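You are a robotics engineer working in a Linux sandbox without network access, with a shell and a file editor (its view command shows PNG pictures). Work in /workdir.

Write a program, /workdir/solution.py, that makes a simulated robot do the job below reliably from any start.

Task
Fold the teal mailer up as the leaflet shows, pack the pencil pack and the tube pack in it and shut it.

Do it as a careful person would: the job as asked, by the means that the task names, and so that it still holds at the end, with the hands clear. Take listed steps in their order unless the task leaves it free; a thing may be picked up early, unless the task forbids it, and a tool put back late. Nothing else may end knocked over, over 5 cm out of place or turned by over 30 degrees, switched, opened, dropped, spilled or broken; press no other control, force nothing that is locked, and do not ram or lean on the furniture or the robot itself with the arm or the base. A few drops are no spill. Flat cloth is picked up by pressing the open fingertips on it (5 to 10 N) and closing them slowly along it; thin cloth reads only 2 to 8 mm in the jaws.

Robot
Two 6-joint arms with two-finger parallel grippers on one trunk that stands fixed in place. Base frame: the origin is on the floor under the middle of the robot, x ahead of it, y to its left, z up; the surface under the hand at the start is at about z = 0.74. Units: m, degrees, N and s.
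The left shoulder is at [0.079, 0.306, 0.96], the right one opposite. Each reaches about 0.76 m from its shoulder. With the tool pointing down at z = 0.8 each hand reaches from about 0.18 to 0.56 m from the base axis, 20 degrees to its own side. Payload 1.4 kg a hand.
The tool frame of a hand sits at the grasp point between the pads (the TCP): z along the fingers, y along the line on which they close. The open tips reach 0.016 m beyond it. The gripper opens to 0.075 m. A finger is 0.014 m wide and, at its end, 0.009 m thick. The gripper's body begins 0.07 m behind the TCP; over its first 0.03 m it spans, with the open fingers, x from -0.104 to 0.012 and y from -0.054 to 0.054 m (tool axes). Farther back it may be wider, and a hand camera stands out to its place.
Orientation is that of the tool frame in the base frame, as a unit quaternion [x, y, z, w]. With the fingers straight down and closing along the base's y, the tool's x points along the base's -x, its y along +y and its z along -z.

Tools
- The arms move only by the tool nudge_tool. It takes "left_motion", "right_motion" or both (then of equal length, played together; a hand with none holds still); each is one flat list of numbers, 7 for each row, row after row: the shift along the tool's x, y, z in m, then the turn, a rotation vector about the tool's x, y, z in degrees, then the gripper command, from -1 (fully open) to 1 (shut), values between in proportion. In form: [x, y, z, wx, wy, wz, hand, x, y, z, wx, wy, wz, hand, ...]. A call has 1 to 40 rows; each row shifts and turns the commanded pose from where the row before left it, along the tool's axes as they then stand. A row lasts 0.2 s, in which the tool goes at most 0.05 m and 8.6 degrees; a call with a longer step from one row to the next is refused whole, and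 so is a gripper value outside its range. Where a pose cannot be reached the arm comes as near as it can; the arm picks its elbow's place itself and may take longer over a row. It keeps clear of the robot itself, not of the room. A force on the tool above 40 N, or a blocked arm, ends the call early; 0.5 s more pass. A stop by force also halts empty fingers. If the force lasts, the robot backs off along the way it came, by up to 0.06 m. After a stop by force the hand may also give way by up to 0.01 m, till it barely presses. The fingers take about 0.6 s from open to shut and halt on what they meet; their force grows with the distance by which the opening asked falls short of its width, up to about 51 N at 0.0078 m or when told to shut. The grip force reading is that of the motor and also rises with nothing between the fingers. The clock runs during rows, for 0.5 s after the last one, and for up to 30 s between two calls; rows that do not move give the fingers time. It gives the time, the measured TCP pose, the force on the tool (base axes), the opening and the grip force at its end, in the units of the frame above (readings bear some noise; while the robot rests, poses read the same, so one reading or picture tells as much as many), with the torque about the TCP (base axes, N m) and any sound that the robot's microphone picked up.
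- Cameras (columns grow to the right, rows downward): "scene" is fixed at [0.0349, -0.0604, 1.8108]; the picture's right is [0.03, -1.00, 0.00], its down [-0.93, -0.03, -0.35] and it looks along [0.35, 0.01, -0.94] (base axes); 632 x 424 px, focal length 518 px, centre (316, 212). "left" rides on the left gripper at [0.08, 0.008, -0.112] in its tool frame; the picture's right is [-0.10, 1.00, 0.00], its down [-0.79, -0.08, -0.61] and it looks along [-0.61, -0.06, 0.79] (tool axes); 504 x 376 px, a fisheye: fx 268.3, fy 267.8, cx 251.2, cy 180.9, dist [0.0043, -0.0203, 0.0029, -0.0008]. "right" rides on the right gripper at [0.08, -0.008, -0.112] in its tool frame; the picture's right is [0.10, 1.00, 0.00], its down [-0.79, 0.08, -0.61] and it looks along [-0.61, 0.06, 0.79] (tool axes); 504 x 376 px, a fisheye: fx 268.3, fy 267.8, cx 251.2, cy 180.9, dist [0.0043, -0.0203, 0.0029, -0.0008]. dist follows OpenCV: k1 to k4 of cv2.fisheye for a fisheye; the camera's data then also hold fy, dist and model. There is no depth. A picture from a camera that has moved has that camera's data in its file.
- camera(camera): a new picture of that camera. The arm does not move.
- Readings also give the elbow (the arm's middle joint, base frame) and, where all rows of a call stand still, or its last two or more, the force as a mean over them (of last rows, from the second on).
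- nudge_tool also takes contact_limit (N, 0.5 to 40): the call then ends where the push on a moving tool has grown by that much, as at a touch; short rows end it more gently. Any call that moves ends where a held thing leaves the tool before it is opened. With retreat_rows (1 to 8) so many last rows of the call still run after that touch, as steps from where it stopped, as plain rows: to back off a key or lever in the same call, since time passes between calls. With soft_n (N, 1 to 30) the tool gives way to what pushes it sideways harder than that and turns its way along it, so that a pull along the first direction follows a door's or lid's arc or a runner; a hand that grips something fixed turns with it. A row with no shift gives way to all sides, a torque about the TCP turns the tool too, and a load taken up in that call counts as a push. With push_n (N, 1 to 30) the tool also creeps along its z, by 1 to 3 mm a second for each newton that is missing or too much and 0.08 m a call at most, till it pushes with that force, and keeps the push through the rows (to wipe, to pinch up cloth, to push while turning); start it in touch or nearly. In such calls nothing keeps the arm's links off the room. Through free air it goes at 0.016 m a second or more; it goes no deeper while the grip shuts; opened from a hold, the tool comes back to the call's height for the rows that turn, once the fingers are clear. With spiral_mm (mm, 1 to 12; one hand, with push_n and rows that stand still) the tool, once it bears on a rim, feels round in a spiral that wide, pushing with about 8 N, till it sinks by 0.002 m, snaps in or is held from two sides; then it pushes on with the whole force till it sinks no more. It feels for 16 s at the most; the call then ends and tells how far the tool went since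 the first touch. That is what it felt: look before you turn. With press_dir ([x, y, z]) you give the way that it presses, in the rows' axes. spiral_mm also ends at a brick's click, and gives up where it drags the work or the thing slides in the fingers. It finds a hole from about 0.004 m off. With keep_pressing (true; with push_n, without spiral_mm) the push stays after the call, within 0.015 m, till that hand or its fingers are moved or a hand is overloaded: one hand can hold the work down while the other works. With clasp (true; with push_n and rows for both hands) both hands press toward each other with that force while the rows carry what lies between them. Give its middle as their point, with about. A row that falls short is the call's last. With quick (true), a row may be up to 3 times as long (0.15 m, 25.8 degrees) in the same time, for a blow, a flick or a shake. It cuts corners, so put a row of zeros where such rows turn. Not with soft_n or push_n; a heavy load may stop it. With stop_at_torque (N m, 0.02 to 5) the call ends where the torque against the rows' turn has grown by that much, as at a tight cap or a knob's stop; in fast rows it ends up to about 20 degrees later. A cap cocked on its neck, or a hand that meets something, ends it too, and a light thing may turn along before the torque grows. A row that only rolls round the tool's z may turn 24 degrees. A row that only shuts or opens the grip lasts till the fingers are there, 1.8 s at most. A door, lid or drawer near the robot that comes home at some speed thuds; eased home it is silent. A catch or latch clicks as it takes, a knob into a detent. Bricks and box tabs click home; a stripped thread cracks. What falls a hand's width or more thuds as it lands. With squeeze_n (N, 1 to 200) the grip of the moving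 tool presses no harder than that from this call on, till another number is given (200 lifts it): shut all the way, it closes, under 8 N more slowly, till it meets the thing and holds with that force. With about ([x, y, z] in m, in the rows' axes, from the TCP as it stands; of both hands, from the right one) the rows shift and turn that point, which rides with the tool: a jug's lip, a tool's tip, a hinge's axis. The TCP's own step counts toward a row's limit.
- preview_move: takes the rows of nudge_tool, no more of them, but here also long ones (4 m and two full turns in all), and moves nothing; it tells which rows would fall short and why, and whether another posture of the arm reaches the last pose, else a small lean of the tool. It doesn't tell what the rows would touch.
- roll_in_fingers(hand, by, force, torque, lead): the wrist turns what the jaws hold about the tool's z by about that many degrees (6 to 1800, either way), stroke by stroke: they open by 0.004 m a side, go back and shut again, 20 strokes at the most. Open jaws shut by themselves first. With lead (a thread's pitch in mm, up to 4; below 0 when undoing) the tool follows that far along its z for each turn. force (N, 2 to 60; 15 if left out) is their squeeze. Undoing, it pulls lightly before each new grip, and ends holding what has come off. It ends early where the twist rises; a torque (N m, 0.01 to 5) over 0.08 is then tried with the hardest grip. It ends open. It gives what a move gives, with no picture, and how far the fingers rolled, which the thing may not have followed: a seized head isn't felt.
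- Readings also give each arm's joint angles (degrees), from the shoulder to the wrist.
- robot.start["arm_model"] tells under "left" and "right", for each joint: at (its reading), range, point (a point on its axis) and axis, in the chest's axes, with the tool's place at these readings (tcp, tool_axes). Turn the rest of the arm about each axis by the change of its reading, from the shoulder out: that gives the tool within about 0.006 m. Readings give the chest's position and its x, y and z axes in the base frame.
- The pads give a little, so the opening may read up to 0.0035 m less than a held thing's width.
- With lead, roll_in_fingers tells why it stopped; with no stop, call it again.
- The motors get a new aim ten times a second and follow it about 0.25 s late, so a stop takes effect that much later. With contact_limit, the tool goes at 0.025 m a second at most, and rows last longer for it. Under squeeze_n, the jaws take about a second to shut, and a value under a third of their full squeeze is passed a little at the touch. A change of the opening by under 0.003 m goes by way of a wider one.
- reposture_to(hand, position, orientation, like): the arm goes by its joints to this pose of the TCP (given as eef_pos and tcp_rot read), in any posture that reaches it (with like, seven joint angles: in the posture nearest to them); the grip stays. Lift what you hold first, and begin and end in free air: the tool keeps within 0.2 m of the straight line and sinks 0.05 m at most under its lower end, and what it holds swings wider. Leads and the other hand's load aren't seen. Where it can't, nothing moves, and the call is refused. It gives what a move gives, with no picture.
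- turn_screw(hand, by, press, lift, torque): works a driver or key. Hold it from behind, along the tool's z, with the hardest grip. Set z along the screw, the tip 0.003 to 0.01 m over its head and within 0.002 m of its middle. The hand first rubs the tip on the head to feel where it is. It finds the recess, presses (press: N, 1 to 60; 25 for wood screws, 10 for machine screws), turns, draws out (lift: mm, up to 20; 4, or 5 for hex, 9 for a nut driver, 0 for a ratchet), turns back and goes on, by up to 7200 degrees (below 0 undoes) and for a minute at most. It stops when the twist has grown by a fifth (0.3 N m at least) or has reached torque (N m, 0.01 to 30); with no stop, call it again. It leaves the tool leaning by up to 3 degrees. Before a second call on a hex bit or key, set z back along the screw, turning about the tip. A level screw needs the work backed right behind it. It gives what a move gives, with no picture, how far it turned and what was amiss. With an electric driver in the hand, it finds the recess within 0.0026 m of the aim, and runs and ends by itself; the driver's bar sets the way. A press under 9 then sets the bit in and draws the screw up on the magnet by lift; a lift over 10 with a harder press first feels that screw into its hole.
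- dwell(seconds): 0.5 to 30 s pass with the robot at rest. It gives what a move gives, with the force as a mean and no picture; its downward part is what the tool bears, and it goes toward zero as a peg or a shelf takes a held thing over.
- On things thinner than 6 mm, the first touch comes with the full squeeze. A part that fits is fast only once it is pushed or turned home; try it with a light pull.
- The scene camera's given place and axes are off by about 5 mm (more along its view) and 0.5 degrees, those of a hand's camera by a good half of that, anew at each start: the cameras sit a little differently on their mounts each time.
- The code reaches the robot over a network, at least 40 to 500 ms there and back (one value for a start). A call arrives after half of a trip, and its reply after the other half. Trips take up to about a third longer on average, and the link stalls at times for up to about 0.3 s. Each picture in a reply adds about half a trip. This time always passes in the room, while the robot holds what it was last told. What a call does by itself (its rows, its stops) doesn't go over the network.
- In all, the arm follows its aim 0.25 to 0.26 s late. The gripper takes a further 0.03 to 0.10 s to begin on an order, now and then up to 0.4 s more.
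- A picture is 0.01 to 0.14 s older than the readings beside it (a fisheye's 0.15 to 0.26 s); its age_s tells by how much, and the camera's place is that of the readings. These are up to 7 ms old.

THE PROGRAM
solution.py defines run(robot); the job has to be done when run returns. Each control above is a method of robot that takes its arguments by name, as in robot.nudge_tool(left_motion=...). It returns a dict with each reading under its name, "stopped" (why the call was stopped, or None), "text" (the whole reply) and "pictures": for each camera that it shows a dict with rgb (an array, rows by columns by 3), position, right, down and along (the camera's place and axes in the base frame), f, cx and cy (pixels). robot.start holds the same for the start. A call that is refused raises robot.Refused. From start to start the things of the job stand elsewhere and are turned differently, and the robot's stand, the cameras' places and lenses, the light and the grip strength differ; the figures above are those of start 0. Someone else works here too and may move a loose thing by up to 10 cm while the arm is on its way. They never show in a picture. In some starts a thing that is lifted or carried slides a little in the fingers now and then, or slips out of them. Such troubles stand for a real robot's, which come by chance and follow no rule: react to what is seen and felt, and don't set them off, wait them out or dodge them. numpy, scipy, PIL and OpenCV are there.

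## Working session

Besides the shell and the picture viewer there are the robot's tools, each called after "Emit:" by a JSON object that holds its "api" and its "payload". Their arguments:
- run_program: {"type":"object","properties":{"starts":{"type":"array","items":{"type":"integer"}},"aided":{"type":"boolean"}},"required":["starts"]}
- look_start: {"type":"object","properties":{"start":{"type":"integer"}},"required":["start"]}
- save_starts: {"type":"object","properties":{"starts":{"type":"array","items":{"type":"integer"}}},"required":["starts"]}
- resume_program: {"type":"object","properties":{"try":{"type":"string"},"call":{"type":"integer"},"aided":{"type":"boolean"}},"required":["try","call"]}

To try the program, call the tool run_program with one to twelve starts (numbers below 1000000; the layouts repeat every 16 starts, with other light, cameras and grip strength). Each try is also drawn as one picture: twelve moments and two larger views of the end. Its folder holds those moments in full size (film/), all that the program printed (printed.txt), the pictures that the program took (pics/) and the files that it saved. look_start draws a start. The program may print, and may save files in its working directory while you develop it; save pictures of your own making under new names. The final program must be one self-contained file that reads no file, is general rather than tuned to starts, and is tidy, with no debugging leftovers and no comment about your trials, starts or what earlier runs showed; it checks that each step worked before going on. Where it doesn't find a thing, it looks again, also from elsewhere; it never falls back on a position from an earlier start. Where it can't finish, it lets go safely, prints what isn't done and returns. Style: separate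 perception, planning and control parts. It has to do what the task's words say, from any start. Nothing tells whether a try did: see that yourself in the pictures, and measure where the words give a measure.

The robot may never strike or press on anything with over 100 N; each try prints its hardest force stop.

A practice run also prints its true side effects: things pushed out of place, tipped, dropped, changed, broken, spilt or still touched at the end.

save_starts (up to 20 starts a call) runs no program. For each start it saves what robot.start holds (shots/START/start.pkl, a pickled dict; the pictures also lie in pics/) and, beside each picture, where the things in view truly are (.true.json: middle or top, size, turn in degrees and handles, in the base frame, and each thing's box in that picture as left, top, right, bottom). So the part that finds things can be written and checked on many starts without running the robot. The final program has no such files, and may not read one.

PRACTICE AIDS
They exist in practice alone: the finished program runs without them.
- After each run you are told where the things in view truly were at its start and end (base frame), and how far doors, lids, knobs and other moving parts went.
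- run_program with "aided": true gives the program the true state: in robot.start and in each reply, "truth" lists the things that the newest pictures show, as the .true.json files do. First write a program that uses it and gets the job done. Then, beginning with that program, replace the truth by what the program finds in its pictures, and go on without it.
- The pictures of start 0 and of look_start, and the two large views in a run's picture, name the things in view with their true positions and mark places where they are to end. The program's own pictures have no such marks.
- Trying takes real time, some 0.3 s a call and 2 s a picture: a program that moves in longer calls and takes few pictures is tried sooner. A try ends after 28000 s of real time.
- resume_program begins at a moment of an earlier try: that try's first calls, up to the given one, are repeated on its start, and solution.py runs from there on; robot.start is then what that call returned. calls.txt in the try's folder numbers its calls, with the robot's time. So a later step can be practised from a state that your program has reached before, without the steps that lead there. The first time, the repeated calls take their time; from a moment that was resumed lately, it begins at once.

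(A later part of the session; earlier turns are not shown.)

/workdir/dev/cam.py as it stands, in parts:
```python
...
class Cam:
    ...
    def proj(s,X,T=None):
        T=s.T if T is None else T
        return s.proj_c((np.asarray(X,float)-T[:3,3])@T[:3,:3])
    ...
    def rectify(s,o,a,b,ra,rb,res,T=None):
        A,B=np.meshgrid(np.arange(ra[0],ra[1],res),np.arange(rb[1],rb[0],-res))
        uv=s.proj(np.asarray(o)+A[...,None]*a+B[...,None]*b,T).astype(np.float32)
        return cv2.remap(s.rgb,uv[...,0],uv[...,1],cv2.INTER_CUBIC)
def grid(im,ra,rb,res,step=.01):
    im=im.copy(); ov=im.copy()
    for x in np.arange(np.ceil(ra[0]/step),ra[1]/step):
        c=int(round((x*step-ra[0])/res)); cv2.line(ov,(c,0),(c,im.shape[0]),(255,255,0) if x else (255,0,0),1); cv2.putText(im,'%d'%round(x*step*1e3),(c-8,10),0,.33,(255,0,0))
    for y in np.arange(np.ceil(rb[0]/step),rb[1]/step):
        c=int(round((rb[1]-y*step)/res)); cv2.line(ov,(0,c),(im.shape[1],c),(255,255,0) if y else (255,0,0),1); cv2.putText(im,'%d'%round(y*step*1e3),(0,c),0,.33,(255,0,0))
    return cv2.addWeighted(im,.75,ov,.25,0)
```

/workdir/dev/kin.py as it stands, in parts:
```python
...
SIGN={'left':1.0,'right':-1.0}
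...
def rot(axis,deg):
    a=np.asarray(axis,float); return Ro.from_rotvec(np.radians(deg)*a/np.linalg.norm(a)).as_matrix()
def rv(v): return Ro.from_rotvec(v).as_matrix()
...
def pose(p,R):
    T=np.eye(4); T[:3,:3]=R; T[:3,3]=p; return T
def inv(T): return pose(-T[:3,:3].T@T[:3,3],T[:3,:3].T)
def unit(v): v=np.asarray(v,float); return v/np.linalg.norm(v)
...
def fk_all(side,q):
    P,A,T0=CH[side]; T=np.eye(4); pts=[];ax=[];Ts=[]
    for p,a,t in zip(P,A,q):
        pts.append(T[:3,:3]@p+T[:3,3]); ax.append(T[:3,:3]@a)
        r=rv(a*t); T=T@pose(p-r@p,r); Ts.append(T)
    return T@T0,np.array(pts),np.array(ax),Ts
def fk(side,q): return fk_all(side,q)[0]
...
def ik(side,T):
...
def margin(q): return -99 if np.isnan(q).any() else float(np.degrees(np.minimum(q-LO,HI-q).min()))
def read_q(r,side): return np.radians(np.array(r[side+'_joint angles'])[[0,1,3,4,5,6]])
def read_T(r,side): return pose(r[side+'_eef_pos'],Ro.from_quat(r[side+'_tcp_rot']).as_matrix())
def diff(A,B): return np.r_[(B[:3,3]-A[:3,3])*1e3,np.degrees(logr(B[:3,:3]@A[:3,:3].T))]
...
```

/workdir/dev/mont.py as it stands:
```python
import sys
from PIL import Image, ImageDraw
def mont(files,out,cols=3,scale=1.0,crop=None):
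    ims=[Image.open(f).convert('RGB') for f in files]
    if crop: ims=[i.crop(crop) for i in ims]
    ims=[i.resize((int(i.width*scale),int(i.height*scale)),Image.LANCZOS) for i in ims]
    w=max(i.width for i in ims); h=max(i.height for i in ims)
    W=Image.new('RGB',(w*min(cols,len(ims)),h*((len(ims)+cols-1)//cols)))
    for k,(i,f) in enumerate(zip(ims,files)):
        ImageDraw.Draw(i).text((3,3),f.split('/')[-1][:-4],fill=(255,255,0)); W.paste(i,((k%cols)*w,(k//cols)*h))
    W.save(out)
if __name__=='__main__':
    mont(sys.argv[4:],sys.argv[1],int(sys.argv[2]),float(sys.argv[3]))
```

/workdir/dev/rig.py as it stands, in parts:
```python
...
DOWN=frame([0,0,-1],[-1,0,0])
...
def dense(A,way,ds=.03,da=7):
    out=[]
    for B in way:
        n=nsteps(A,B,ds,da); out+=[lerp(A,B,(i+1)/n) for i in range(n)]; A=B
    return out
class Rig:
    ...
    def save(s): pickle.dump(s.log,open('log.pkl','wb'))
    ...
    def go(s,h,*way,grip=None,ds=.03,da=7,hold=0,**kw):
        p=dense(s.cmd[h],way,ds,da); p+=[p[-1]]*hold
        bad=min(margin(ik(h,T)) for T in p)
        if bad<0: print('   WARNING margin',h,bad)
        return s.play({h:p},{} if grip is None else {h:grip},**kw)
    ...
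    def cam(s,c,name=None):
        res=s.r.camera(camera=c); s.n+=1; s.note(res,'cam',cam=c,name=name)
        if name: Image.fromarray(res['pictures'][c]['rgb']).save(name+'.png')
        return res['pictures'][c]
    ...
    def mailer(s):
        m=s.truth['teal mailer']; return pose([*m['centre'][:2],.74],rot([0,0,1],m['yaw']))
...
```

Emit:
{"api": "run_program", "payload": {"starts": [6], "aided": true}}

```text
start 6: the program ran to its end; ended at 49 s after 23 calls; force stops 0; side effects: mailer is still touched; picture: runs/007_start6/film.png
truly, at the start (base frame, m): teal mailer middle [0.419, -0.023, 0.742], turned -88.0 degrees; pencil pack middle [0.596, 0.212, 0.748], turned -102.0 degrees; teal mailer inside top [0.423, -0.023, 0.743], turned -88.0 degrees; tube pack middle [0.58, -0.294, 0.748], turned -120.0 degrees; teal mailer left inner wall middle [0.414, 0.158, 0.742], turned to 0.0 degrees (shut 90.0, open 0.0); teal mailer right inner wall middle [0.424, -0.204, 0.742], turned to 0.0 degrees (shut 90.0, open 0.0); teal mailer left wall top middle [0.415, 0.127, 0.742], turned to 0.0 degrees (shut 90.0, open 0.0); teal mailer right wall top middle [0.423, -0.173, 0.742], turned to 0.0 degrees (shut 90.0, open 0.0)
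truly, at the end (base frame, m): teal mailer middle [0.419, -0.024, 0.741], turned -88.0 degrees; pencil pack middle [0.596, 0.212, 0.748], turned -102.0 degrees; teal mailer inside top [0.423, -0.024, 0.743], turned -88.0 degrees; tube pack middle [0.58, -0.294, 0.748], turned -120.0 degrees; teal mailer left outer wall middle [0.416, 0.094, 0.742], turned to 0.0 degrees (shut 90.0, open 0.0); teal mailer right front ear middle [0.343, -0.133, 0.742], turned to -0.0 degrees (shut 90.0, open 0.0); teal mailer left back ear middle [0.495, 0.086, 0.742], turned to 0.0 degrees (shut 90.0, open 0.0); teal mailer left wall top middle [0.415, 0.126, 0.742], turned to -0.0 degrees (shut 90.0, open 0.0); teal mailer front wall middle [0.339, -0.026, 0.742], turned to 0.0 degrees (shut 90.0, open 0.0); teal mailer back wall middle [0.5, -0.021, 0.741], turned to 0.0 degrees (shut 90.0, open 0.0); teal mailer left inner wall middle [0.414, 0.158, 0.742], turned to -0.0 degrees (shut 90.0, open 0.0); teal mailer left front ear middle [0.337, 0.082, 0.742], turned to 0.0 degrees (shut 90.0, open 0.0); teal mailer right outer wall middle [0.422, -0.141, 0.742], turned to 0.0 degrees (shut 90.0, open 0.0); teal mailer right wall top middle [0.423, -0.173, 0.742], turned to -0.0 degrees (shut 90.0, open 0.0); teal mailer left lid wing middle [0.576, 0.079, 0.741], turned to 0.0 degrees (shut 90.0, open 0.0); teal mailer right inner wall middle [0.424, -0.205, 0.742], turned to -0.0 degrees (shut 90.0, open 0.0)
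truly, parts that move: teal mailer left inner wall turns from 90 (shut) to 0 (open) degrees: 0 at the start, 0 to 0 on the way, -0 at the end; teal mailer right inner wall turns from 90 (shut) to 0 (open) degrees: 0 at the start, 0 to 0 on the way, -0 at the end; teal mailer left wall top turns from 90 (shut) to 0 (open) degrees: 0 at the start, 0 to 0 on the way, -0 at the end; teal mailer right wall top turns from 90 (shut) to 0 (open) degrees: 0 at the start, 0 to 0 on the way, -0 at the end; teal mailer left outer wall turns from 90 (shut) to 0 (open) degrees: -0 at the start, -0 to -0 on the way, 0 at the end; teal mailer left back ear turns from 90 (shut) to 0 (open) degrees: 0 at the start, 0 to 0 on the way, 0 at the end; teal mailer back wall turns from 90 (shut) to 0 (open) degrees: -0 at the start, -0 to -0 on the way, 0 at the end; teal mailer left front ear turns from 90 (shut) to 0 (open) degrees: -0 at the start, -0 to -0 on the way, 0 at the end
1 over t 4.2 [419 -23 742] -88.0 0  | L[-71 24 28]F[-0 0 1] | R[515 -122 200]F[1 1 -1]
2 press t 5.6 [419 -23 741] -88.0 0  | L[-71 24 3]F[-2 -1 6] | R[515 -122 200]F[0 -1 -0]
3 beside t 9.9 [419 -23 741] -88.0 0  | L[-71 24 4]F[-2 -1 6] | R[67 -129 23]F[-1 -0 1]
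   stopped: stopped in row 6 (right hand): the force on the tool changed by as much as was asked; the commanded pose now lies on the row's line, as far along as t
4 touch t 11.8 [419 -23 741] -88.0 0  | L[-71 25 5]F[-1 -0 2] | R[68 -129 2]F[-0 0 2]
6 push t 14.2 [419 -23 741] -88.0 0  | L[-71 25 5]F[1 1 1] | R[68 -111 1]F[-0 -5 7]
8 10 t 15.6 [419 -24 741] -88.0 0  | L[-72 25 5]F[0 1 2] | R[70 -105 3]F[0 -0 -1]
9 20 t 16.6 [419 -24 741] -88.0 0  | L[-72 25 5]F[0 -0 2] | R[69 -101 11]F[-0 1 -1]
10 30 t 17.6 [419 -24 741] -88.0 0  | L[-72 25 5]F[-1 -0 1] | R[69 -97 16]F[0 -1 -1]
11 40 t 18.5 [419 -24 741] -88.0 0  | L[-72 25 5]F[-0 -0 0] | R[69 -93 23]F[0 -1 -1]
12 60 t 19.9 [419 -24 741] -88.0 0  | L[-72 25 5]F[-1 0 1] | R[70 -81 33]F[0 -0 -1]
14 rel t 21.6 [419 -24 741] -88.0 0  | L[-72 25 5]F[-0 0 0] | R[68 -92 21]F[-0 -0 0]
15 to 90 t 23.7 [419 -24 741] -88.0 0  | L[-72 25 5]F[-0 0 0] | R[68 -52 50]F[1 -0 -0]
16 rel t 25.9 [419 -24 741] -88.0 0  | L[-72 25 5]F[0 1 1] | R[68 -91 22]F[-0 1 -0]
17 later t 29.5 [419 -24 741] -88.0 0  | L[-72 25 5]F[-0 0 1] | R[68 -91 22]F[1 0 0]
18 to 120 t 32.3 [419 -24 741] -88.0 0  | L[-72 25 5]F[0 0 0] | R[69 -30 43]F[2 -1 0]
19 rel t 35.1 [419 -24 741] -88.0 0  | L[-72 25 5]F[-1 -0 1] | R[67 -91 23]F[-0 0 1]
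20 later t 38.6 [419 -24 741] -88.0 0  | L[-72 25 5]F[0 -1 1] | R[67 -91 22]F[1 0 1]
21 to 150 t 42.0 [419 -24 741] -88.0 0  | L[-72 25 5]F[0 -0 1] | R[71 -18 27]F[1 -1 -0]
22 rel t 45.4 [419 -24 741] -88.0 0  | L[-72 25 5]F[0 -1 0] | R[67 -91 22]F[-1 0 1]
23 later t 49.0 [419 -24 741] -88.0 0  | L[-72 25 5]F[-0 0 1] | R[67 -92 21]F[-0 0 1]
```

```bash
cd /workdir; python3 dev/mont.py tmp/m.png 3 1.2 runs/007_start6/r0.png runs/007_start6/r1.png runs/007_start6/r60.png
```

```text
(no output)
```

View /workdir/tmp/m.png

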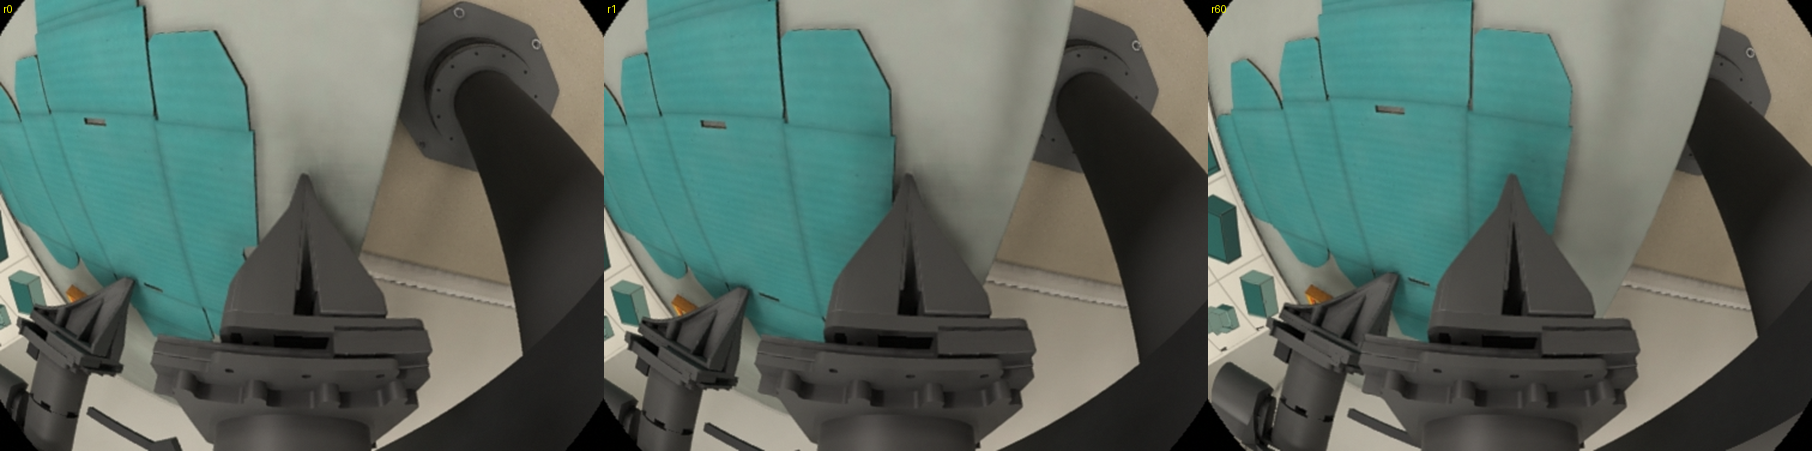

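```bash
cd /workdir; cat > solution.py <<'EOF'
import sys; sys.path.insert(0,'/workdir/dev')
from rig import *
def run(robot):
    g=Rig(robot); rng=np.random.default_rng(1)
    try:
        M=g.mailer(); c=M[:3,3]
        for h in SIGN:
            s=SIGN[h]; park=pose([.3,s*.45,.95],DOWN)
            g.go('left',pose([.3,.45,.95],DOWN),grip=1); g.go('right',pose([.3,-.45,.95],DOWN),grip=1)
            k=0
            while k<22:
                p=c+[rng.uniform(-.1,.14),s*rng.uniform(-.08,.16),rng.uniform(.04,.14)]
                R=rv(np.r_[rng.normal(0,.35,2),0])@rot([0,0,1],rng.uniform(-130,130)-s*30)@DOWN
                T=pose(p,R)
                path=dense(g.cmd[h],[T])
                if min(margin(ik(h,X)) for X in path)<5: continue
                pts=np.array([[.08,0,-.12,1],[-.1,.05,-.06,1],[-.1,-.05,-.06,1],[0,.05,-.07,1],[0,-.05,-.07,1],[-.044,0,-.17,1],[0,0,.016,1]])
                W=np.concatenate([pts@X.T for X in path])
                if W[:,2].min()<.765 or W[:,0].min()<.21 or W[:,0].max()>.6: continue
                eye=(T@pts[0])[:3]; d=R@unit([-.35,0,.93]); hit=eye+d*(.74-eye[2])/d[2]
                if np.linalg.norm(hit-c-[.03,0,0])>.12: continue
                g.go(h,T,hold=1); g.cam(h); k+=1
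    finally: g.save()
EOF
```

```text
(no output)
```

Emit:
{"api": "run_program", "payload": {"starts": [6,1], "aided": true}}

```text
start 6: the program ran to its end; ended at 166 s after 92 calls; force stops 0; side effects: none; picture: runs/008_start6/film.png
truly, at the start (base frame, m): teal mailer middle [0.419, -0.023, 0.742], turned -88.0 degrees; pencil pack middle [0.596, 0.212, 0.748], turned -102.0 degrees; teal mailer inside top [0.423, -0.023, 0.743], turned -88.0 degrees; tube pack middle [0.58, -0.294, 0.748], turned -120.0 degrees; teal mailer left inner wall middle [0.414, 0.158, 0.742], turned to 0.0 degrees (shut 90.0, open 0.0); teal mailer right inner wall middle [0.424, -0.204, 0.742], turned to 0.0 degrees (shut 90.0, open 0.0); teal mailer left wall top middle [0.415, 0.127, 0.742], turned to 0.0 degrees (shut 90.0, open 0.0); teal mailer right wall top middle [0.423, -0.173, 0.742], turned to 0.0 degrees (shut 90.0, open 0.0)
truly, at the end (base frame, m): teal mailer middle [0.419, -0.023, 0.742], turned -88.0 degrees; pencil pack middle [0.596, 0.212, 0.748], turned -102.0 degrees; teal mailer inside top [0.423, -0.023, 0.743], turned -88.0 degrees; tube pack middle [0.58, -0.294, 0.748], turned -120.0 degrees; teal mailer front wall middle [0.339, -0.025, 0.742], turned to 0.0 degrees (shut 90.0, open 0.0); teal mailer left outer wall middle [0.415, 0.095, 0.742], turned to -0.0 degrees (shut 90.0, open 0.0); teal mailer back wall middle [0.499, -0.021, 0.742], turned to -0.0 degrees (shut 90.0, open 0.0); teal mailer left front ear middle [0.337, 0.082, 0.742], turned to -0.0 degrees (shut 90.0, open 0.0); teal mailer left back ear middle [0.495, 0.087, 0.742], turned to 0.0 degrees (shut 90.0, open 0.0); teal mailer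 left wall top middle [0.415, 0.127, 0.742], turned to 0.0 degrees (shut 90.0, open 0.0); teal mailer left inner wall middle [0.414, 0.158, 0.742], turned to 0.0 degrees (shut 90.0, open 0.0); teal mailer right outer wall middle [0.422, -0.14, 0.742], turned to -0.0 degrees (shut 90.0, open 0.0); teal mailer right front ear middle [0.343, -0.132, 0.742], turned to -0.0 degrees (shut 90.0, open 0.0); teal mailer right back ear middle [0.501, -0.128, 0.742], turned to -0.0 degrees (shut 90.0, open 0.0); teal mailer lid middle [0.578, -0.019, 0.742], turned to -0.0 degrees (shut 90.0, open 0.0); teal mailer left lid wing middle [0.576, 0.08, 0.742], turned to -0.0 degrees (shut 90.0, open 0.0)
truly, parts that move: teal mailer left inner wall turns from 90 (shut) to 0 (open) degrees: 0 at the start, 0 to 0 on the way, 0 at the end; teal mailer right inner wall turns from 90 (shut) to 0 (open) degrees: 0 at the start, 0 to 0 on the way, 0 at the end; teal mailer left wall top turns from 90 (shut) to 0 (open) degrees: 0 at the start, 0 to 0 on the way, 0 at the end; teal mailer right wall top turns from 90 (shut) to 0 (open) degrees: 0 at the start, 0 to 0 on the way, 0 at the end; teal mailer left front ear turns from 90 (shut) to 0 (open) degrees: -0 at the start, -0 to -0 on the way, -0 at the end; teal mailer left outer wall turns from 90 (shut) to 0 (open) degrees: -0 at the start, -0 to -0 on the way, -0 at the end; teal mailer right front ear turns from 90 (shut) to 0 (open) degrees: -0 at the start, -0 to -0 on the way, -0 at the end; teal mailer right outer wall turns from 90 (shut) to 0 (open) degrees: -0 at the start, -0 to -0 on the way, -0 at the end

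start 1: the program ran to its end; ended at 158 s after 92 calls; force stops 0; side effects: none; picture: runs/008_start1/film.png
truly, at the start (base frame, m): teal mailer middle [0.432, 0.087, 0.741], turned -90.0 degrees; pencil pack middle [0.622, 0.324, 0.748], turned 5.0 degrees; teal mailer inside top [0.436, 0.087, 0.743], turned -90.0 degrees; tube pack middle [0.609, -0.161, 0.748], turned 160.0 degrees; teal mailer left front ear middle [0.352, 0.194, 0.741], turned to -0.0 degrees (shut 90.0, open 0.0); teal mailer left inner wall middle [0.431, 0.268, 0.741], turned to -0.0 degrees (shut 90.0, open 0.0); teal mailer left wall top middle [0.431, 0.237, 0.741], turned to -0.0 degrees (shut 90.0, open 0.0); teal mailer left outer wall middle [0.431, 0.204, 0.741], turned to -0.0 degrees (shut 90.0, open 0.0); teal mailer front wall middle [0.352, 0.087, 0.741], turned to 0.0 degrees (shut 90.0, open 0.0); teal mailer left back ear middle [0.51, 0.195, 0.741], turned to 0.0 degrees (shut 90.0, open 0.0); teal mailer back wall middle [0.512, 0.087, 0.741], turned to -0.0 degrees (shut 90.0, open 0.0); teal mailer left lid wing middle [0.591, 0.186, 0.741], turned to 0.0 degrees (shut 90.0, open 0.0); teal mailer right front ear middle [0.353, -0.021, 0.741], turned to -0.0 degrees (shut 90.0, open 0.0); teal mailer right outer wall middle [0.432, -0.031, 0.741], turned to -0.0 degrees (shut 90.0, open 0.0); teal mailer lid middle [0.591, 0.088, 0.741], turned to -0.0 degrees (shut 90.0, open 0.0); teal mailer right back ear middle [0.511, -0.02, 0.741], turned to 0.0 degrees (shut 90.0, open 0.0)
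truly, at the end (base frame, m): teal mailer middle [0.432, 0.087, 0.741], turned -90.0 degrees; pencil pack middle [0.622, 0.324, 0.748], turned 5.0 degrees; teal mailer inside top [0.436, 0.087, 0.743], turned -90.0 degrees; tube pack middle [0.609, -0.161, 0.748], turned 160.0 degrees; teal mailer back wall middle [0.512, 0.087, 0.741], turned to -0.0 degrees (shut 90.0, open 0.0); teal mailer front wall middle [0.352, 0.087, 0.741], turned to 0.0 degrees (shut 90.0, open 0.0); teal mailer right outer wall middle [0.432, -0.031, 0.741], turned to -0.0 degrees (shut 90.0, open 0.0); teal mailer right back ear middle [0.511, -0.02, 0.741], turned to 0.0 degrees (shut 90.0, open 0.0); teal mailer right front ear middle [0.353, -0.021, 0.741], turned to -0.0 degrees (shut 90.0, open 0.0); teal mailer left outer wall middle [0.431, 0.204, 0.741], turned to -0.0 degrees (shut 90.0, open 0.0); teal mailer right wall top middle [0.432, -0.063, 0.741], turned to -0.0 degrees (shut 90.0, open 0.0); teal mailer left back ear middle [0.51, 0.195, 0.741], turned to 0.0 degrees (shut 90.0, open 0.0); teal mailer lid middle [0.591, 0.088, 0.741], turned to -0.0 degrees (shut 90.0, open 0.0); teal mailer left front ear middle [0.352, 0.194, 0.741], turned to -0.0 degrees (shut 90.0, open 0.0); teal mailer left wall top middle [0.431, 0.237, 0.741], turned to -0.0 degrees (shut 90.0, open 0.0); teal mailer right inner wall middle [0.433, -0.094, 0.741], turned to -0.0 degrees (shut 90.0, open 0.0)
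truly, parts that move: teal mailer left front ear turns from 90 (shut) to 0 (open) degrees: -0 at the start, -0 to -0 on the way, -0 at the end; teal mailer left inner wall turns from 90 (shut) to 0 (open) degrees: -0 at the start, -0 to -0 on the way, -0 at the end; teal mailer left wall top turns from 90 (shut) to 0 (open) degrees: -0 at the start, -0 to -0 on the way, -0 at the end; teal mailer left outer wall turns from 90 (shut) to 0 (open) degrees: -0 at the start, -0 to -0 on the way, -0 at the end; teal mailer front wall turns from 90 (shut) to 0 (open) degrees: 0 at the start, 0 to 0 on the way, 0 at the end; teal mailer left back ear turns from 90 (shut) to 0 (open) degrees: 0 at the start, 0 to 0 on the way, 0 at the end; teal mailer back wall turns from 90 (shut) to 0 (open) degrees: -0 at the start, -0 to -0 on the way, -0 at the end; teal mailer left lid wing turns from 90 (shut) to 0 (open) degrees: 0 at the start, 0 to 0 on the way, 0 at the end
```

```bash
cd /workdir; ls -l --time-style=full-iso runs/008_start*/{solution.py,log.pkl}
python3 - <<'EOF'
import sys; sys.path.insert(0,'/workdir/dev')
from cam import *
import pickle
from PIL import Image
L=pickle.load(open('/workdir/runs/008_start1/log.pkl','rb'))
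E=[e for e in L if e['kind']=='cam']
M=pose([.432,.087,.743],rot([0,0,1],-90))
out=[]
for e in E[::4][:10]:
    c=Cam(e['reply']['pictures'][e['cam']]); out.append(c.rectify(M[:3,3],M[:3,0],M[:3,1],(-.23,.23),(-.13,.28),.0012))
Image.fromarray(np.vstack([np.hstack(out[:5]),np.hstack(out[5:])])).save('/workdir/tmp/m.png')
EOF
```

```text
-rw-r--r-- 1 agent agent 27474172 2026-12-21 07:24:12.233586610 +0000 runs/008_start1/log.pkl
-rw-r--r-- 1 agent agent     1218 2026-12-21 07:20:42.703448038 +0000 runs/008_start1/solution.py
-rw-r--r-- 1 agent agent 27479510 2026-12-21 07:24:21.777586610 +0000 runs/008_start6/log.pkl
-rw-r--r-- 1 agent agent     1218 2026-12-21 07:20:40.833095552 +0000 runs/008_start6/solution.py
```

View /workdir/tmp/m.png

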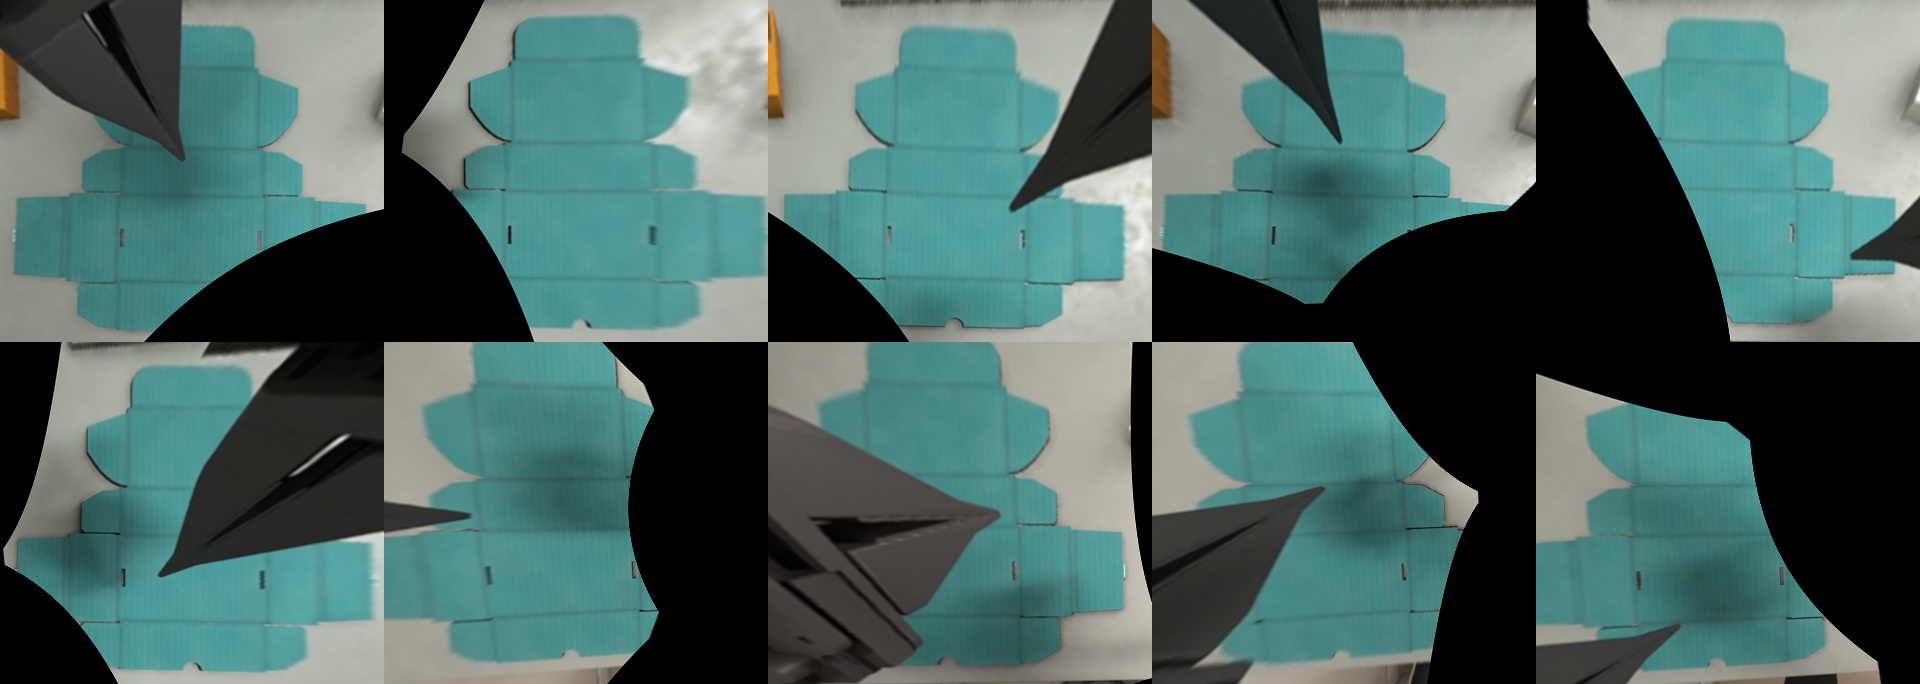

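```bash
cd /workdir; cat > dev/flatfit.py <<'EOF'
import numpy as np, cv2
from cam import *
from scipy.ndimage import map_coordinates
HALF=[(11,-109.5),(85,-109.5),None,(86,-107),(110,-107),(130,-92),(130,-55),None,(133,-51.5),(146,-51.5),None,(150,-47.5),(209.5,-47.5),(209.5,-10),None,(209.5,10),(209.5,47.5),(150,47.5),None,(146,51.5),(133,51.5),None,(130,55),(130,92),(110,107),(95,107),None,(123,165),(123,185),(80,202),None,(70,212),(70,240),None,(50,260),(0,260)]
def samples(half,step=4):
    P=[];D=[]
    for s in (1,-1):
        for a,b in zip(half[:-1],half[1:]):
            if a is None or b is None: continue
            a=np.array(a,float);b=np.array(b,float);L=np.linalg.norm(b-a);n=max(1,int(L/step));d=(b-a)/L
            for t in (np.arange(n)+.5)/n:
                p=a+(b-a)*t; P.append([s*p[0],p[1],0]); D.append([s*d[1],-d[0],0])
    return np.array(P)*1e-3,np.array(D)
def tealness(rgb):
    f=rgb.astype(np.float32); return cv2.GaussianBlur((f[...,1]+f[...,2])/2-f[...,0],(0,0),.6), f.mean(2)
def fit(c,T,P,N,ranges=(30,30,15,15,8,4,4,3)):
    te,br=tealness(c.rgb); H,W=te.shape; lev=np.percentile(te,97)
    for rg in ranges:
        uv=c.proj(P,T); tg=c.proj(P+np.cross([0,0,1],N)*1e-3,T)-uv; n=np.c_[tg[:,1],-tg[:,0]]; n/=np.linalg.norm(n,axis=1,keepdims=True)
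        n*=np.sign(((c.proj(P+N*1e-3,T)-uv)*n).sum(1))[:,None]
        t=np.arange(-rg-5,rg+5.01,.5); S=uv[:,None]+t[None,:,None]*n[:,None]
        a=map_coordinates(te,[S[...,1],S[...,0]],order=1,cval=np.nan); b=map_coordinates(br,[S[...,1],S[...,0]],order=1,cval=np.nan)
        g=a[:,8:-12]-a[:,12:-8]; ok=(a[:,4:-16]>.55*lev)&(a[:,16:-4]<.35*lev)&(b[:,20:]>.75*b[:,:-20])
        g=np.where(ok&np.isfinite(g),g,0)*np.exp(-.5*(t[10:-10]/rg/1.5)**2); k=g.argmax(1); i=np.arange(len(k)); good=(g[i,k]>.15*lev)&(k>0)&(k<g.shape[1]-1)
        k=np.clip(k,1,g.shape[1]-2); g0,g1,g2=g[i,k-1],g[i,k],g[i,k+1]
        off=t[10:-10][k]+.5*np.clip(.5*(g0-g2)/(g0-2*g1+g2-1e-9),-.5,.5)
        tgt=uv+off[:,None]*n; Pg,ng,tgt=P[good],n[good],tgt[good]
        for it in range(5):
            r=((c.proj(Pg,T)-tgt)*ng).sum(1); J=np.zeros((len(r),6))
            def upd(d): return pose(T[:3,3]+d[:3],rv(d[3:])@T[:3,:3])
            for j in range(6):
                d=np.zeros(6); d[j]=1e-5; J[:,j]=(((c.proj(Pg,upd(d))-tgt)*ng).sum(1)-r)/1e-5
            w=1/(1+(r/max(.7,rg/5))**2)
            A=J.T@(J*w[:,None])+np.diag([1e4]*3+[400]*3); T=upd(-np.linalg.solve(A,J.T@(w*r)))
    return T,(np.abs(r)<1).sum(),len(r),np.median(np.abs(r)),np.linalg.inv(A)
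EOF
cat > dev/ortho.py <<'EOF'
import sys,pickle; sys.path.insert(0,'/workdir/dev')
from flatfit import *
from PIL import Image
P,N=samples(HALF); res=.0004; ra=(-.22,.22); rb=(-.12,.27); ims=[]; data=[]
for run,M in (('008_start1',pose([.4318,.0868,.743],rot([0,0,1],-89.75))),('008_start6',pose([.419,-.023,.743],rot([0,0,1],-88.35)))):
    L=pickle.load(open(f'/workdir/runs/{run}/log.pkl','rb'))
    for k,e in enumerate(L):
        if e['kind']!='cam': continue
        c=Cam(e['reply']['pictures'][e['cam']]); T0=inv(M)@c.T
        T,a,b,m,C=fit(c,T0,P,N); d=diff(c.T,M@T)
        if k%8==0: print(e['cam'],a,b,round(m,2),d.round(1))
        if a>.6*b and a>60:
            data.append(dict(run=run,h=e['cam'],read=read_T(e['state'],e['cam']),q=read_q(e['state'],e['cam']),camT=c.T,true=M@T,cov=C,cmd=e['cmd'][e['cam']],seg=L[k-1]['seg'][e['cam']]))
            if run=='008_start1':
                im=c.rectify([0,0,0],np.array([1,0,0]),np.array([0,1,0]),ra,rb,res,T).astype(np.float32)
                A,B=np.meshgrid(np.arange(ra[0],ra[1],res),np.arange(rb[1],rb[0],-res)); D=np.sqrt((A-T[0,3])**2+(B-T[1,3])**2+T[2,3]**2)
                dark=cv2.erode((im.mean(2)<75).astype(np.uint8),np.ones((17,17))); w=(1-cv2.dilate(dark,np.ones((45,45))))*(T[2,3]/D**2/5)**6
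                ims.append((im,w))
pickle.dump(data,open('/workdir/tmp/calib.pkl','wb')); print(len(data))
o=sum(i*w[...,None] for i,w in ims)/(sum(w for i,w in ims)[...,None]+1e-12)
o=np.clip(o,0,255).astype(np.uint8); np.save('/workdir/tmp/ortho.npy',o)
o=grid(o,ra,rb,res)
for p in P: cv2.circle(o,(int(round((p[0]-ra[0])/res)),int(round((rb[1]-p[1])/res))),1,(255,0,0),-1)
Image.fromarray(o).save('/workdir/tmp/m.png')
EOF
python3 dev/ortho.py
```

```text
left 133 166 0.43 [ 3.   0.7 -1.5 -0.9  0.2  0.3]
left 131 169 0.4 [-3.4 -4.7  3.6  0.7 -1.   0.9]
left 121 153 0.38 [-5.6  4.1  0.1 -0.4 -0.7  1.8]
left 120 147 0.28 [-1.4  0.3 -2.6 -1.3 -0.8  0.6]
left 174 202 0.32 [-1.  -8.6 -3.6 -1.3 -1.5  1.2]
right 157 187 0.31 [ 3.5 -9.8 -2.1 -1.8  2.4 -0.9]
right 156 186 0.25 [ 3.1 -6.6 -1.  -1.8  1.5 -0.9]
right 129 141 0.31 [  7.4 -11.8   4.9  -2.4   1.3  -0.7]
right 122 140 0.28 [ 4.4 -9.1  6.8 -2.9  1.9 -0.9]
right 163 198 0.24 [ 0.3 -2.5  7.8 -2.3  1.8 -0.6]
left 197 204 0.27 [ 1.9 -1.7 -2.7 -1.4  0.1 -0.3]
left 189 217 0.25 [ 1.5  4.  -4.  -0.3  1.4 -0.8]
left 124 152 0.28 [ 2.8  3.5 -7.2 -1.1  1.4 -0.2]
left 135 160 0.29 [ 4.8  0.4 -6.  -0.4  1.5 -0.9]
left 165 212 0.46 [ 9.7  1.6 -3.8  0.1  2.2  1.8]
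right 209 221 0.22 [-10.5   4.3   1.2   3.3  -1.5  -0.9]
right 143 179 0.51 [-3.   6.1  4.3  0.3 -2.3 -2.4]
right 135 145 0.34 [-13.9  -6.1  -4.2   4.1  -1.5  -2.2]
right 90 96 0.17 [-4.4 -7.7  2.   3.1 -0.2 -1. ]
right 131 144 0.22 [-6.2 -6.5  3.6  1.9 -1.2 -2. ]
87
```

View /workdir/tmp/m.png

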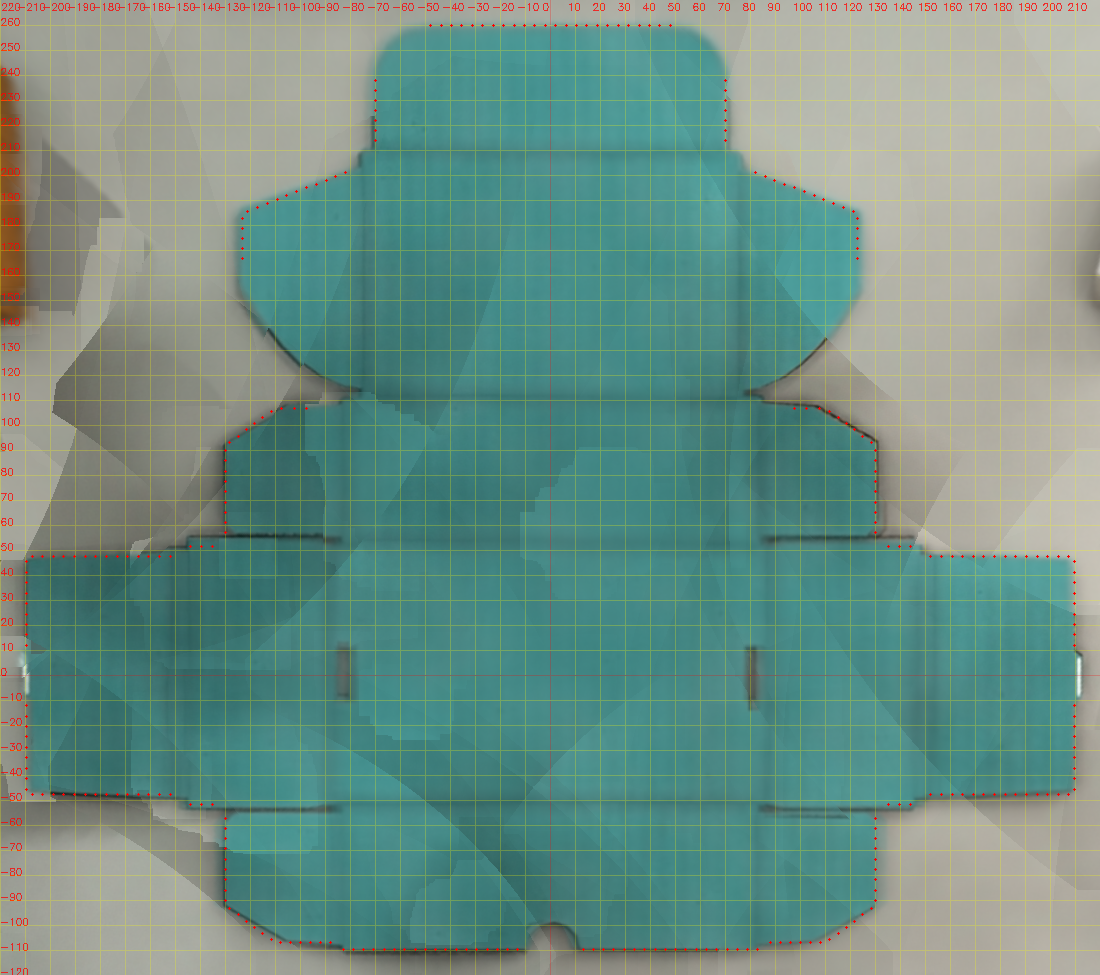

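```bash
cd /workdir; cat > dev/armfit.py <<'EOF'
import sys,pickle; sys.path.insert(0,'/workdir/dev')
from kin import *
from scipy.optimize import least_squares
D=pickle.load(open('/workdir/tmp/calib.pkl','rb'))
def grav(h,q):
    T,p,a,Ts=fk_all(h,q)
    coms=[((p[1]+p[2])/2,1.2),((p[2]+p[3])/2,1.0),((p[3]+p[4])/2,.45),(p[4],.35),((T@[-.044,0,-.09,1])[:3],.7)]
    tau=np.zeros(6)
    for k,(c,m) in enumerate(coms):
        for j in range(k+2): tau[j]+=np.cross(c-p[j],[0,0,-9.81*m])@a[j]
    return tau
for d in D:
    h=d['h']; d['qc']=ik(h,d['cmd']); Q=np.array([ik(h,T) for T in d['seg']]); b=np.zeros(6)
    for dq in np.diff(Q,axis=0): b=np.clip(b+dq/np.radians(1),-1,1)
    d['dir']=b; d['g']=grav(h,d['q'])
    d['tool']=d['true']@inv(d['camT'])@d['read']; d['qt']=ik(h,d['tool'])
for run in ('008_start1','008_start6'):
  for h in SIGN:
    S=[d for d in D if d['run']==run and d['h']==h]
    print(run,h)
    E=np.degrees([d['qc']-d['q'] for d in S]); B=np.array([d['dir'] for d in S]); G=np.array([d['g'] for d in S])
    for j in range(6):
        A=np.c_[np.ones(len(S)),B[:,j],G[:,j]]; x=np.linalg.lstsq(A,E[:,j],rcond=None)[0]
        Et=np.degrees([d['qt'][j]-d['q'][j] for d in S]); y=np.linalg.lstsq(A,Et,rcond=None)[0]
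        print('  j%d cmd-read: c %.2f dir %.2f grav %.3f res %.2f | true-read: c %.2f dir %.2f grav %.3f res %.2f (std %.2f)  gmean %.1f gstd %.1f'%(j+1,*x,np.std(E[:,j]-A@x),*y,np.std(Et-A@y),Et.std(),G[:,j].mean(),G[:,j].std()))
    print('  tip err',np.array([diff(d['read'],d['tool']) for d in S]).mean(0).round(1),np.array([diff(d['read'],d['tool']) for d in S]).std(0).round(1))
    for name,use in (('offsets',[1,0,0,0]),('+mount',[1,1,0,0]),('+grav',[1,1,1,0]),('+dir',[1,1,1,1])):
        u=np.repeat(use,6)
        def res(x,raw=False):
            x=x*u; out=[]
            for d in S:
                T=fk(h,d['q']+np.radians(x[:6]+x[12:18]*d['g']+x[18:]*d['dir']))@pose(x[6:9]*1e-3,rv(np.radians(x[9:12])))
                out.append(diff(T,d['tool'])*[1,1,1,4,4,4])
            return np.array(out) if raw else np.r_[np.ravel(out),x*np.repeat([.1,.5,.3,.3],6)]
        r=least_squares(res,np.zeros(24)); print('   ',name,(res(r.x,True).std(0)/[1,1,1,4,4,4]).round(2))
    print(r.x.reshape(4,6).round(2))
pickle.dump(D,open('/workdir/tmp/calib2.pkl','wb'))
EOF
python3 dev/armfit.py
```

```text
008_start1 left
  j1 cmd-read: c -0.01 dir 0.30 grav 0.000 res 0.14 | true-read: c 0.38 dir -0.23 grav 0.000 res 0.41 (std 0.47)  gmean 0.0 gstd 0.0
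  j2 cmd-read: c -0.12 dir 0.96 grav 0.009 res 0.35 | true-read: c -1.88 dir -0.31 grav 0.162 res 0.86 (std 0.89)  gmean 9.5 gstd 1.8
  j3 cmd-read: c 0.65 dir 0.48 grav -0.180 res 0.47 | true-read: c 2.86 dir -0.58 grav -0.559 res 1.53 (std 1.61)  gmean 4.5 gstd 0.6
  j4 cmd-read: c 0.00 dir 0.56 grav 0.334 res 0.34 | true-read: c -0.81 dir -0.23 grav -0.090 res 1.14 (std 1.16)  gmean 0.1 gstd 0.3
  j5 cmd-read: c 0.01 dir 0.46 grav -0.136 res 0.13 | true-read: c 0.30 dir 0.00 grav 1.415 res 0.46 (std 0.53)  gmean 0.0 gstd 0.2
  j6 cmd-read: c 0.05 dir 0.40 grav -0.000 res 0.18 | true-read: c 1.56 dir -0.42 grav 0.000 res 0.57 (std 0.71)  gmean 0.0 gstd 0.0
  tip err [ 0.7 -2.5  0.8 -0.2 -0.6  1. ] [2.7 2.6 1.2 0.9 0.4 0.4]
    offsets [2.05 2.81 1.35 0.42 0.35 0.43]
    +mount [1.51 2.81 1.38 0.43 0.34 0.43]
    +grav [1.59 2.59 1.05 0.36 0.33 0.42]
    +dir [1.31 2.05 0.96 0.37 0.36 0.38]
[[ 0.21 -1.61  0.74 -0.79  0.36  2.16]
 [-0.61 -1.14  1.17  0.12 -0.06  0.79]
 [ 0.    0.11 -0.07  0.88  0.99 -0.  ]
 [-0.24 -0.14 -0.12 -0.07 -0.06 -0.13]]
008_start1 right
  j1 cmd-read: c 0.05 dir 0.25 grav 0.000 res 0.13 | true-read: c -0.80 dir -0.23 grav 0.000 res 0.53 (std 0.57)  gmean 0.0 gstd 0.0
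  j2 cmd-read: c 0.23 dir 1.10 grav -0.030 res 0.34 | true-read: c -4.89 dir 0.06 grav 0.587 res 1.06 (std 1.37)  gmean 10.3 gstd 1.4
  j3 cmd-read: c -2.23 dir 0.64 grav 0.435 res 0.58 | true-read: c 7.97 dir 0.64 grav -2.219 res 2.34 (std 2.63)  gmean 4.9 gstd 0.4
  j4 cmd-read: c 0.02 dir 0.71 grav -0.248 res 0.31 | true-read: c 4.17 dir 0.17 grav 1.174 res 1.73 (std 1.75)  gmean 0.4 gstd 0.2
  j5 cmd-read: c 0.16 dir 0.63 grav 0.105 res 0.17 | true-read: c 0.26 dir -0.20 grav 0.684 res 0.29 (std 0.37)  gmean -0.0 gstd 0.2
  j6 cmd-read: c 0.07 dir 0.30 grav 0.000 res 0.17 | true-read: c 0.15 dir 0.13 grav 0.000 res 0.66 (std 0.67)  gmean 0.0 gstd 0.0
  tip err [ 0.5 -9.6 -0.6 -2.2  2.1 -1. ] [2.4 4.6 2.6 0.3 0.5 0.3]
    offsets [2.55 4.11 1.86 0.35 0.3  0.35]
    +mount [1.97 2.88 1.26 0.35 0.29 0.35]
    +grav [1.73 2.59 1.57 0.38 0.26 0.35]
    +dir [1.56 2.02 1.43 0.35 0.25 0.33]
[[-0.79  0.43 -1.18  3.86  0.2   0.79]
 [ 4.04  0.72 -1.09  0.05  0.07 -0.52]
 [-0.    0.07 -0.3   0.89  0.19  0.  ]
 [-0.22  0.02  0.12  0.02 -0.17 -0.09]]
008_start6 left
  j1 cmd-read: c -0.03 dir 0.31 grav 0.000 res 0.09 | true-read: c -0.73 dir -0.12 grav 0.000 res 0.41 (std 0.42)  gmean 0.0 gstd 0.0
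  j2 cmd-read: c 0.86 dir 1.08 grav -0.109 res 0.22 | true-read: c -1.73 dir 0.11 grav 0.209 res 0.96 (std 1.00)  gmean 10.2 gstd 1.2
  j3 cmd-read: c -0.22 dir 0.49 grav 0.051 res 0.39 | true-read: c -4.66 dir 0.03 grav 1.030 res 2.04 (std 2.09)  gmean 4.6 gstd 0.5
  j4 cmd-read: c -0.20 dir 0.57 grav -0.133 res 0.29 | true-read: c 0.47 dir 0.10 grav -2.918 res 1.39 (std 1.58)  gmean 0.2 gstd 0.3
  j5 cmd-read: c 0.14 dir 0.61 grav -0.393 res 0.13 | true-read: c -1.71 dir 0.01 grav 1.151 res 0.29 (std 0.37)  gmean 0.0 gstd 0.2
  j6 cmd-read: c 0.10 dir 0.44 grav 0.000 res 0.18 | true-read: c -0.91 dir 0.04 grav 0.000 res 0.61 (std 0.61)  gmean -0.0 gstd 0.0
  tip err [-0.1  2.3 -4.1 -0.7  1.3 -0.3] [1.9 3.3 3.3 0.5 0.6 0.8]
    offsets [1.96 3.14 1.79 0.41 0.31 0.47]
    +mount [1.68 2.82 1.59 0.4  0.26 0.47]
    +grav [1.63 2.59 1.6  0.42 0.27 0.46]
    +dir [1.56 2.45 1.36 0.44 0.29 0.37]
[[-0.75 -0.19 -0.66  0.44 -1.59 -0.36]
 [ 1.81 -0.75  2.99  0.18 -0.16  0.59]
 [-0.    0.05  0.07  0.82  0.34 -0.  ]
 [-0.15 -0.12  0.01 -0.06 -0.06 -0.09]]
008_start6 right
  j1 cmd-read: c 0.07 dir 0.29 grav 0.000 res 0.08 | true-read: c 0.24 dir -0.23 grav 0.000 res 0.70 (std 0.74)  gmean 0.0 gstd 0.0
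  j2 cmd-read: c -0.18 dir 0.84 grav 0.017 res 0.26 | true-read: c -1.75 dir 0.07 grav -0.163 res 1.02 (std 1.06)  gmean 9.7 gstd 2.1
  j3 cmd-read: c 0.95 dir 0.40 grav -0.240 res 0.51 | true-read: c -4.80 dir -0.09 grav 1.932 res 2.35 (std 2.45)  gmean 4.7 gstd 0.3
  j4 cmd-read: c 0.25 dir 0.26 grav -0.695 res 0.39 | true-read: c -4.25 dir 0.15 grav 2.525 res 1.59 (std 1.74)  gmean 0.3 gstd 0.3
  j5 cmd-read: c 0.22 dir 0.41 grav -0.250 res 0.18 | true-read: c -0.56 dir -0.30 grav -1.890 res 0.61 (std 0.68)  gmean -0.0 gstd 0.2
  j6 cmd-read: c 0.08 dir 0.36 grav 0.000 res 0.18 | true-read: c 2.17 dir -0.18 grav -0.000 res 0.86 (std 0.88)  gmean -0.0 gstd 0.0
  tip err [-3.8  1.5  6.7  2.4 -1.4 -1.6] [3.3 3.8 2.9 1.  0.5 0.6]
    offsets [2.23 4.77 3.4  0.53 0.34 0.44]
    +mount [1.9  4.23 2.55 0.51 0.35 0.44]
    +grav [1.67 3.87 1.98 0.6  0.34 0.45]
    +dir [1.71 3.18 2.02 0.59 0.35 0.44]
[[ 0.06 -3.01  2.51 -3.25 -0.72  2.07]
 [ 1.13  0.2  -6.38  0.   -0.28 -0.07]
 [ 0.    0.13  0.1  -0.62  0.84  0.  ]
 [-0.22 -0.11 -0.14 -0.2  -0.1  -0.12]]
```

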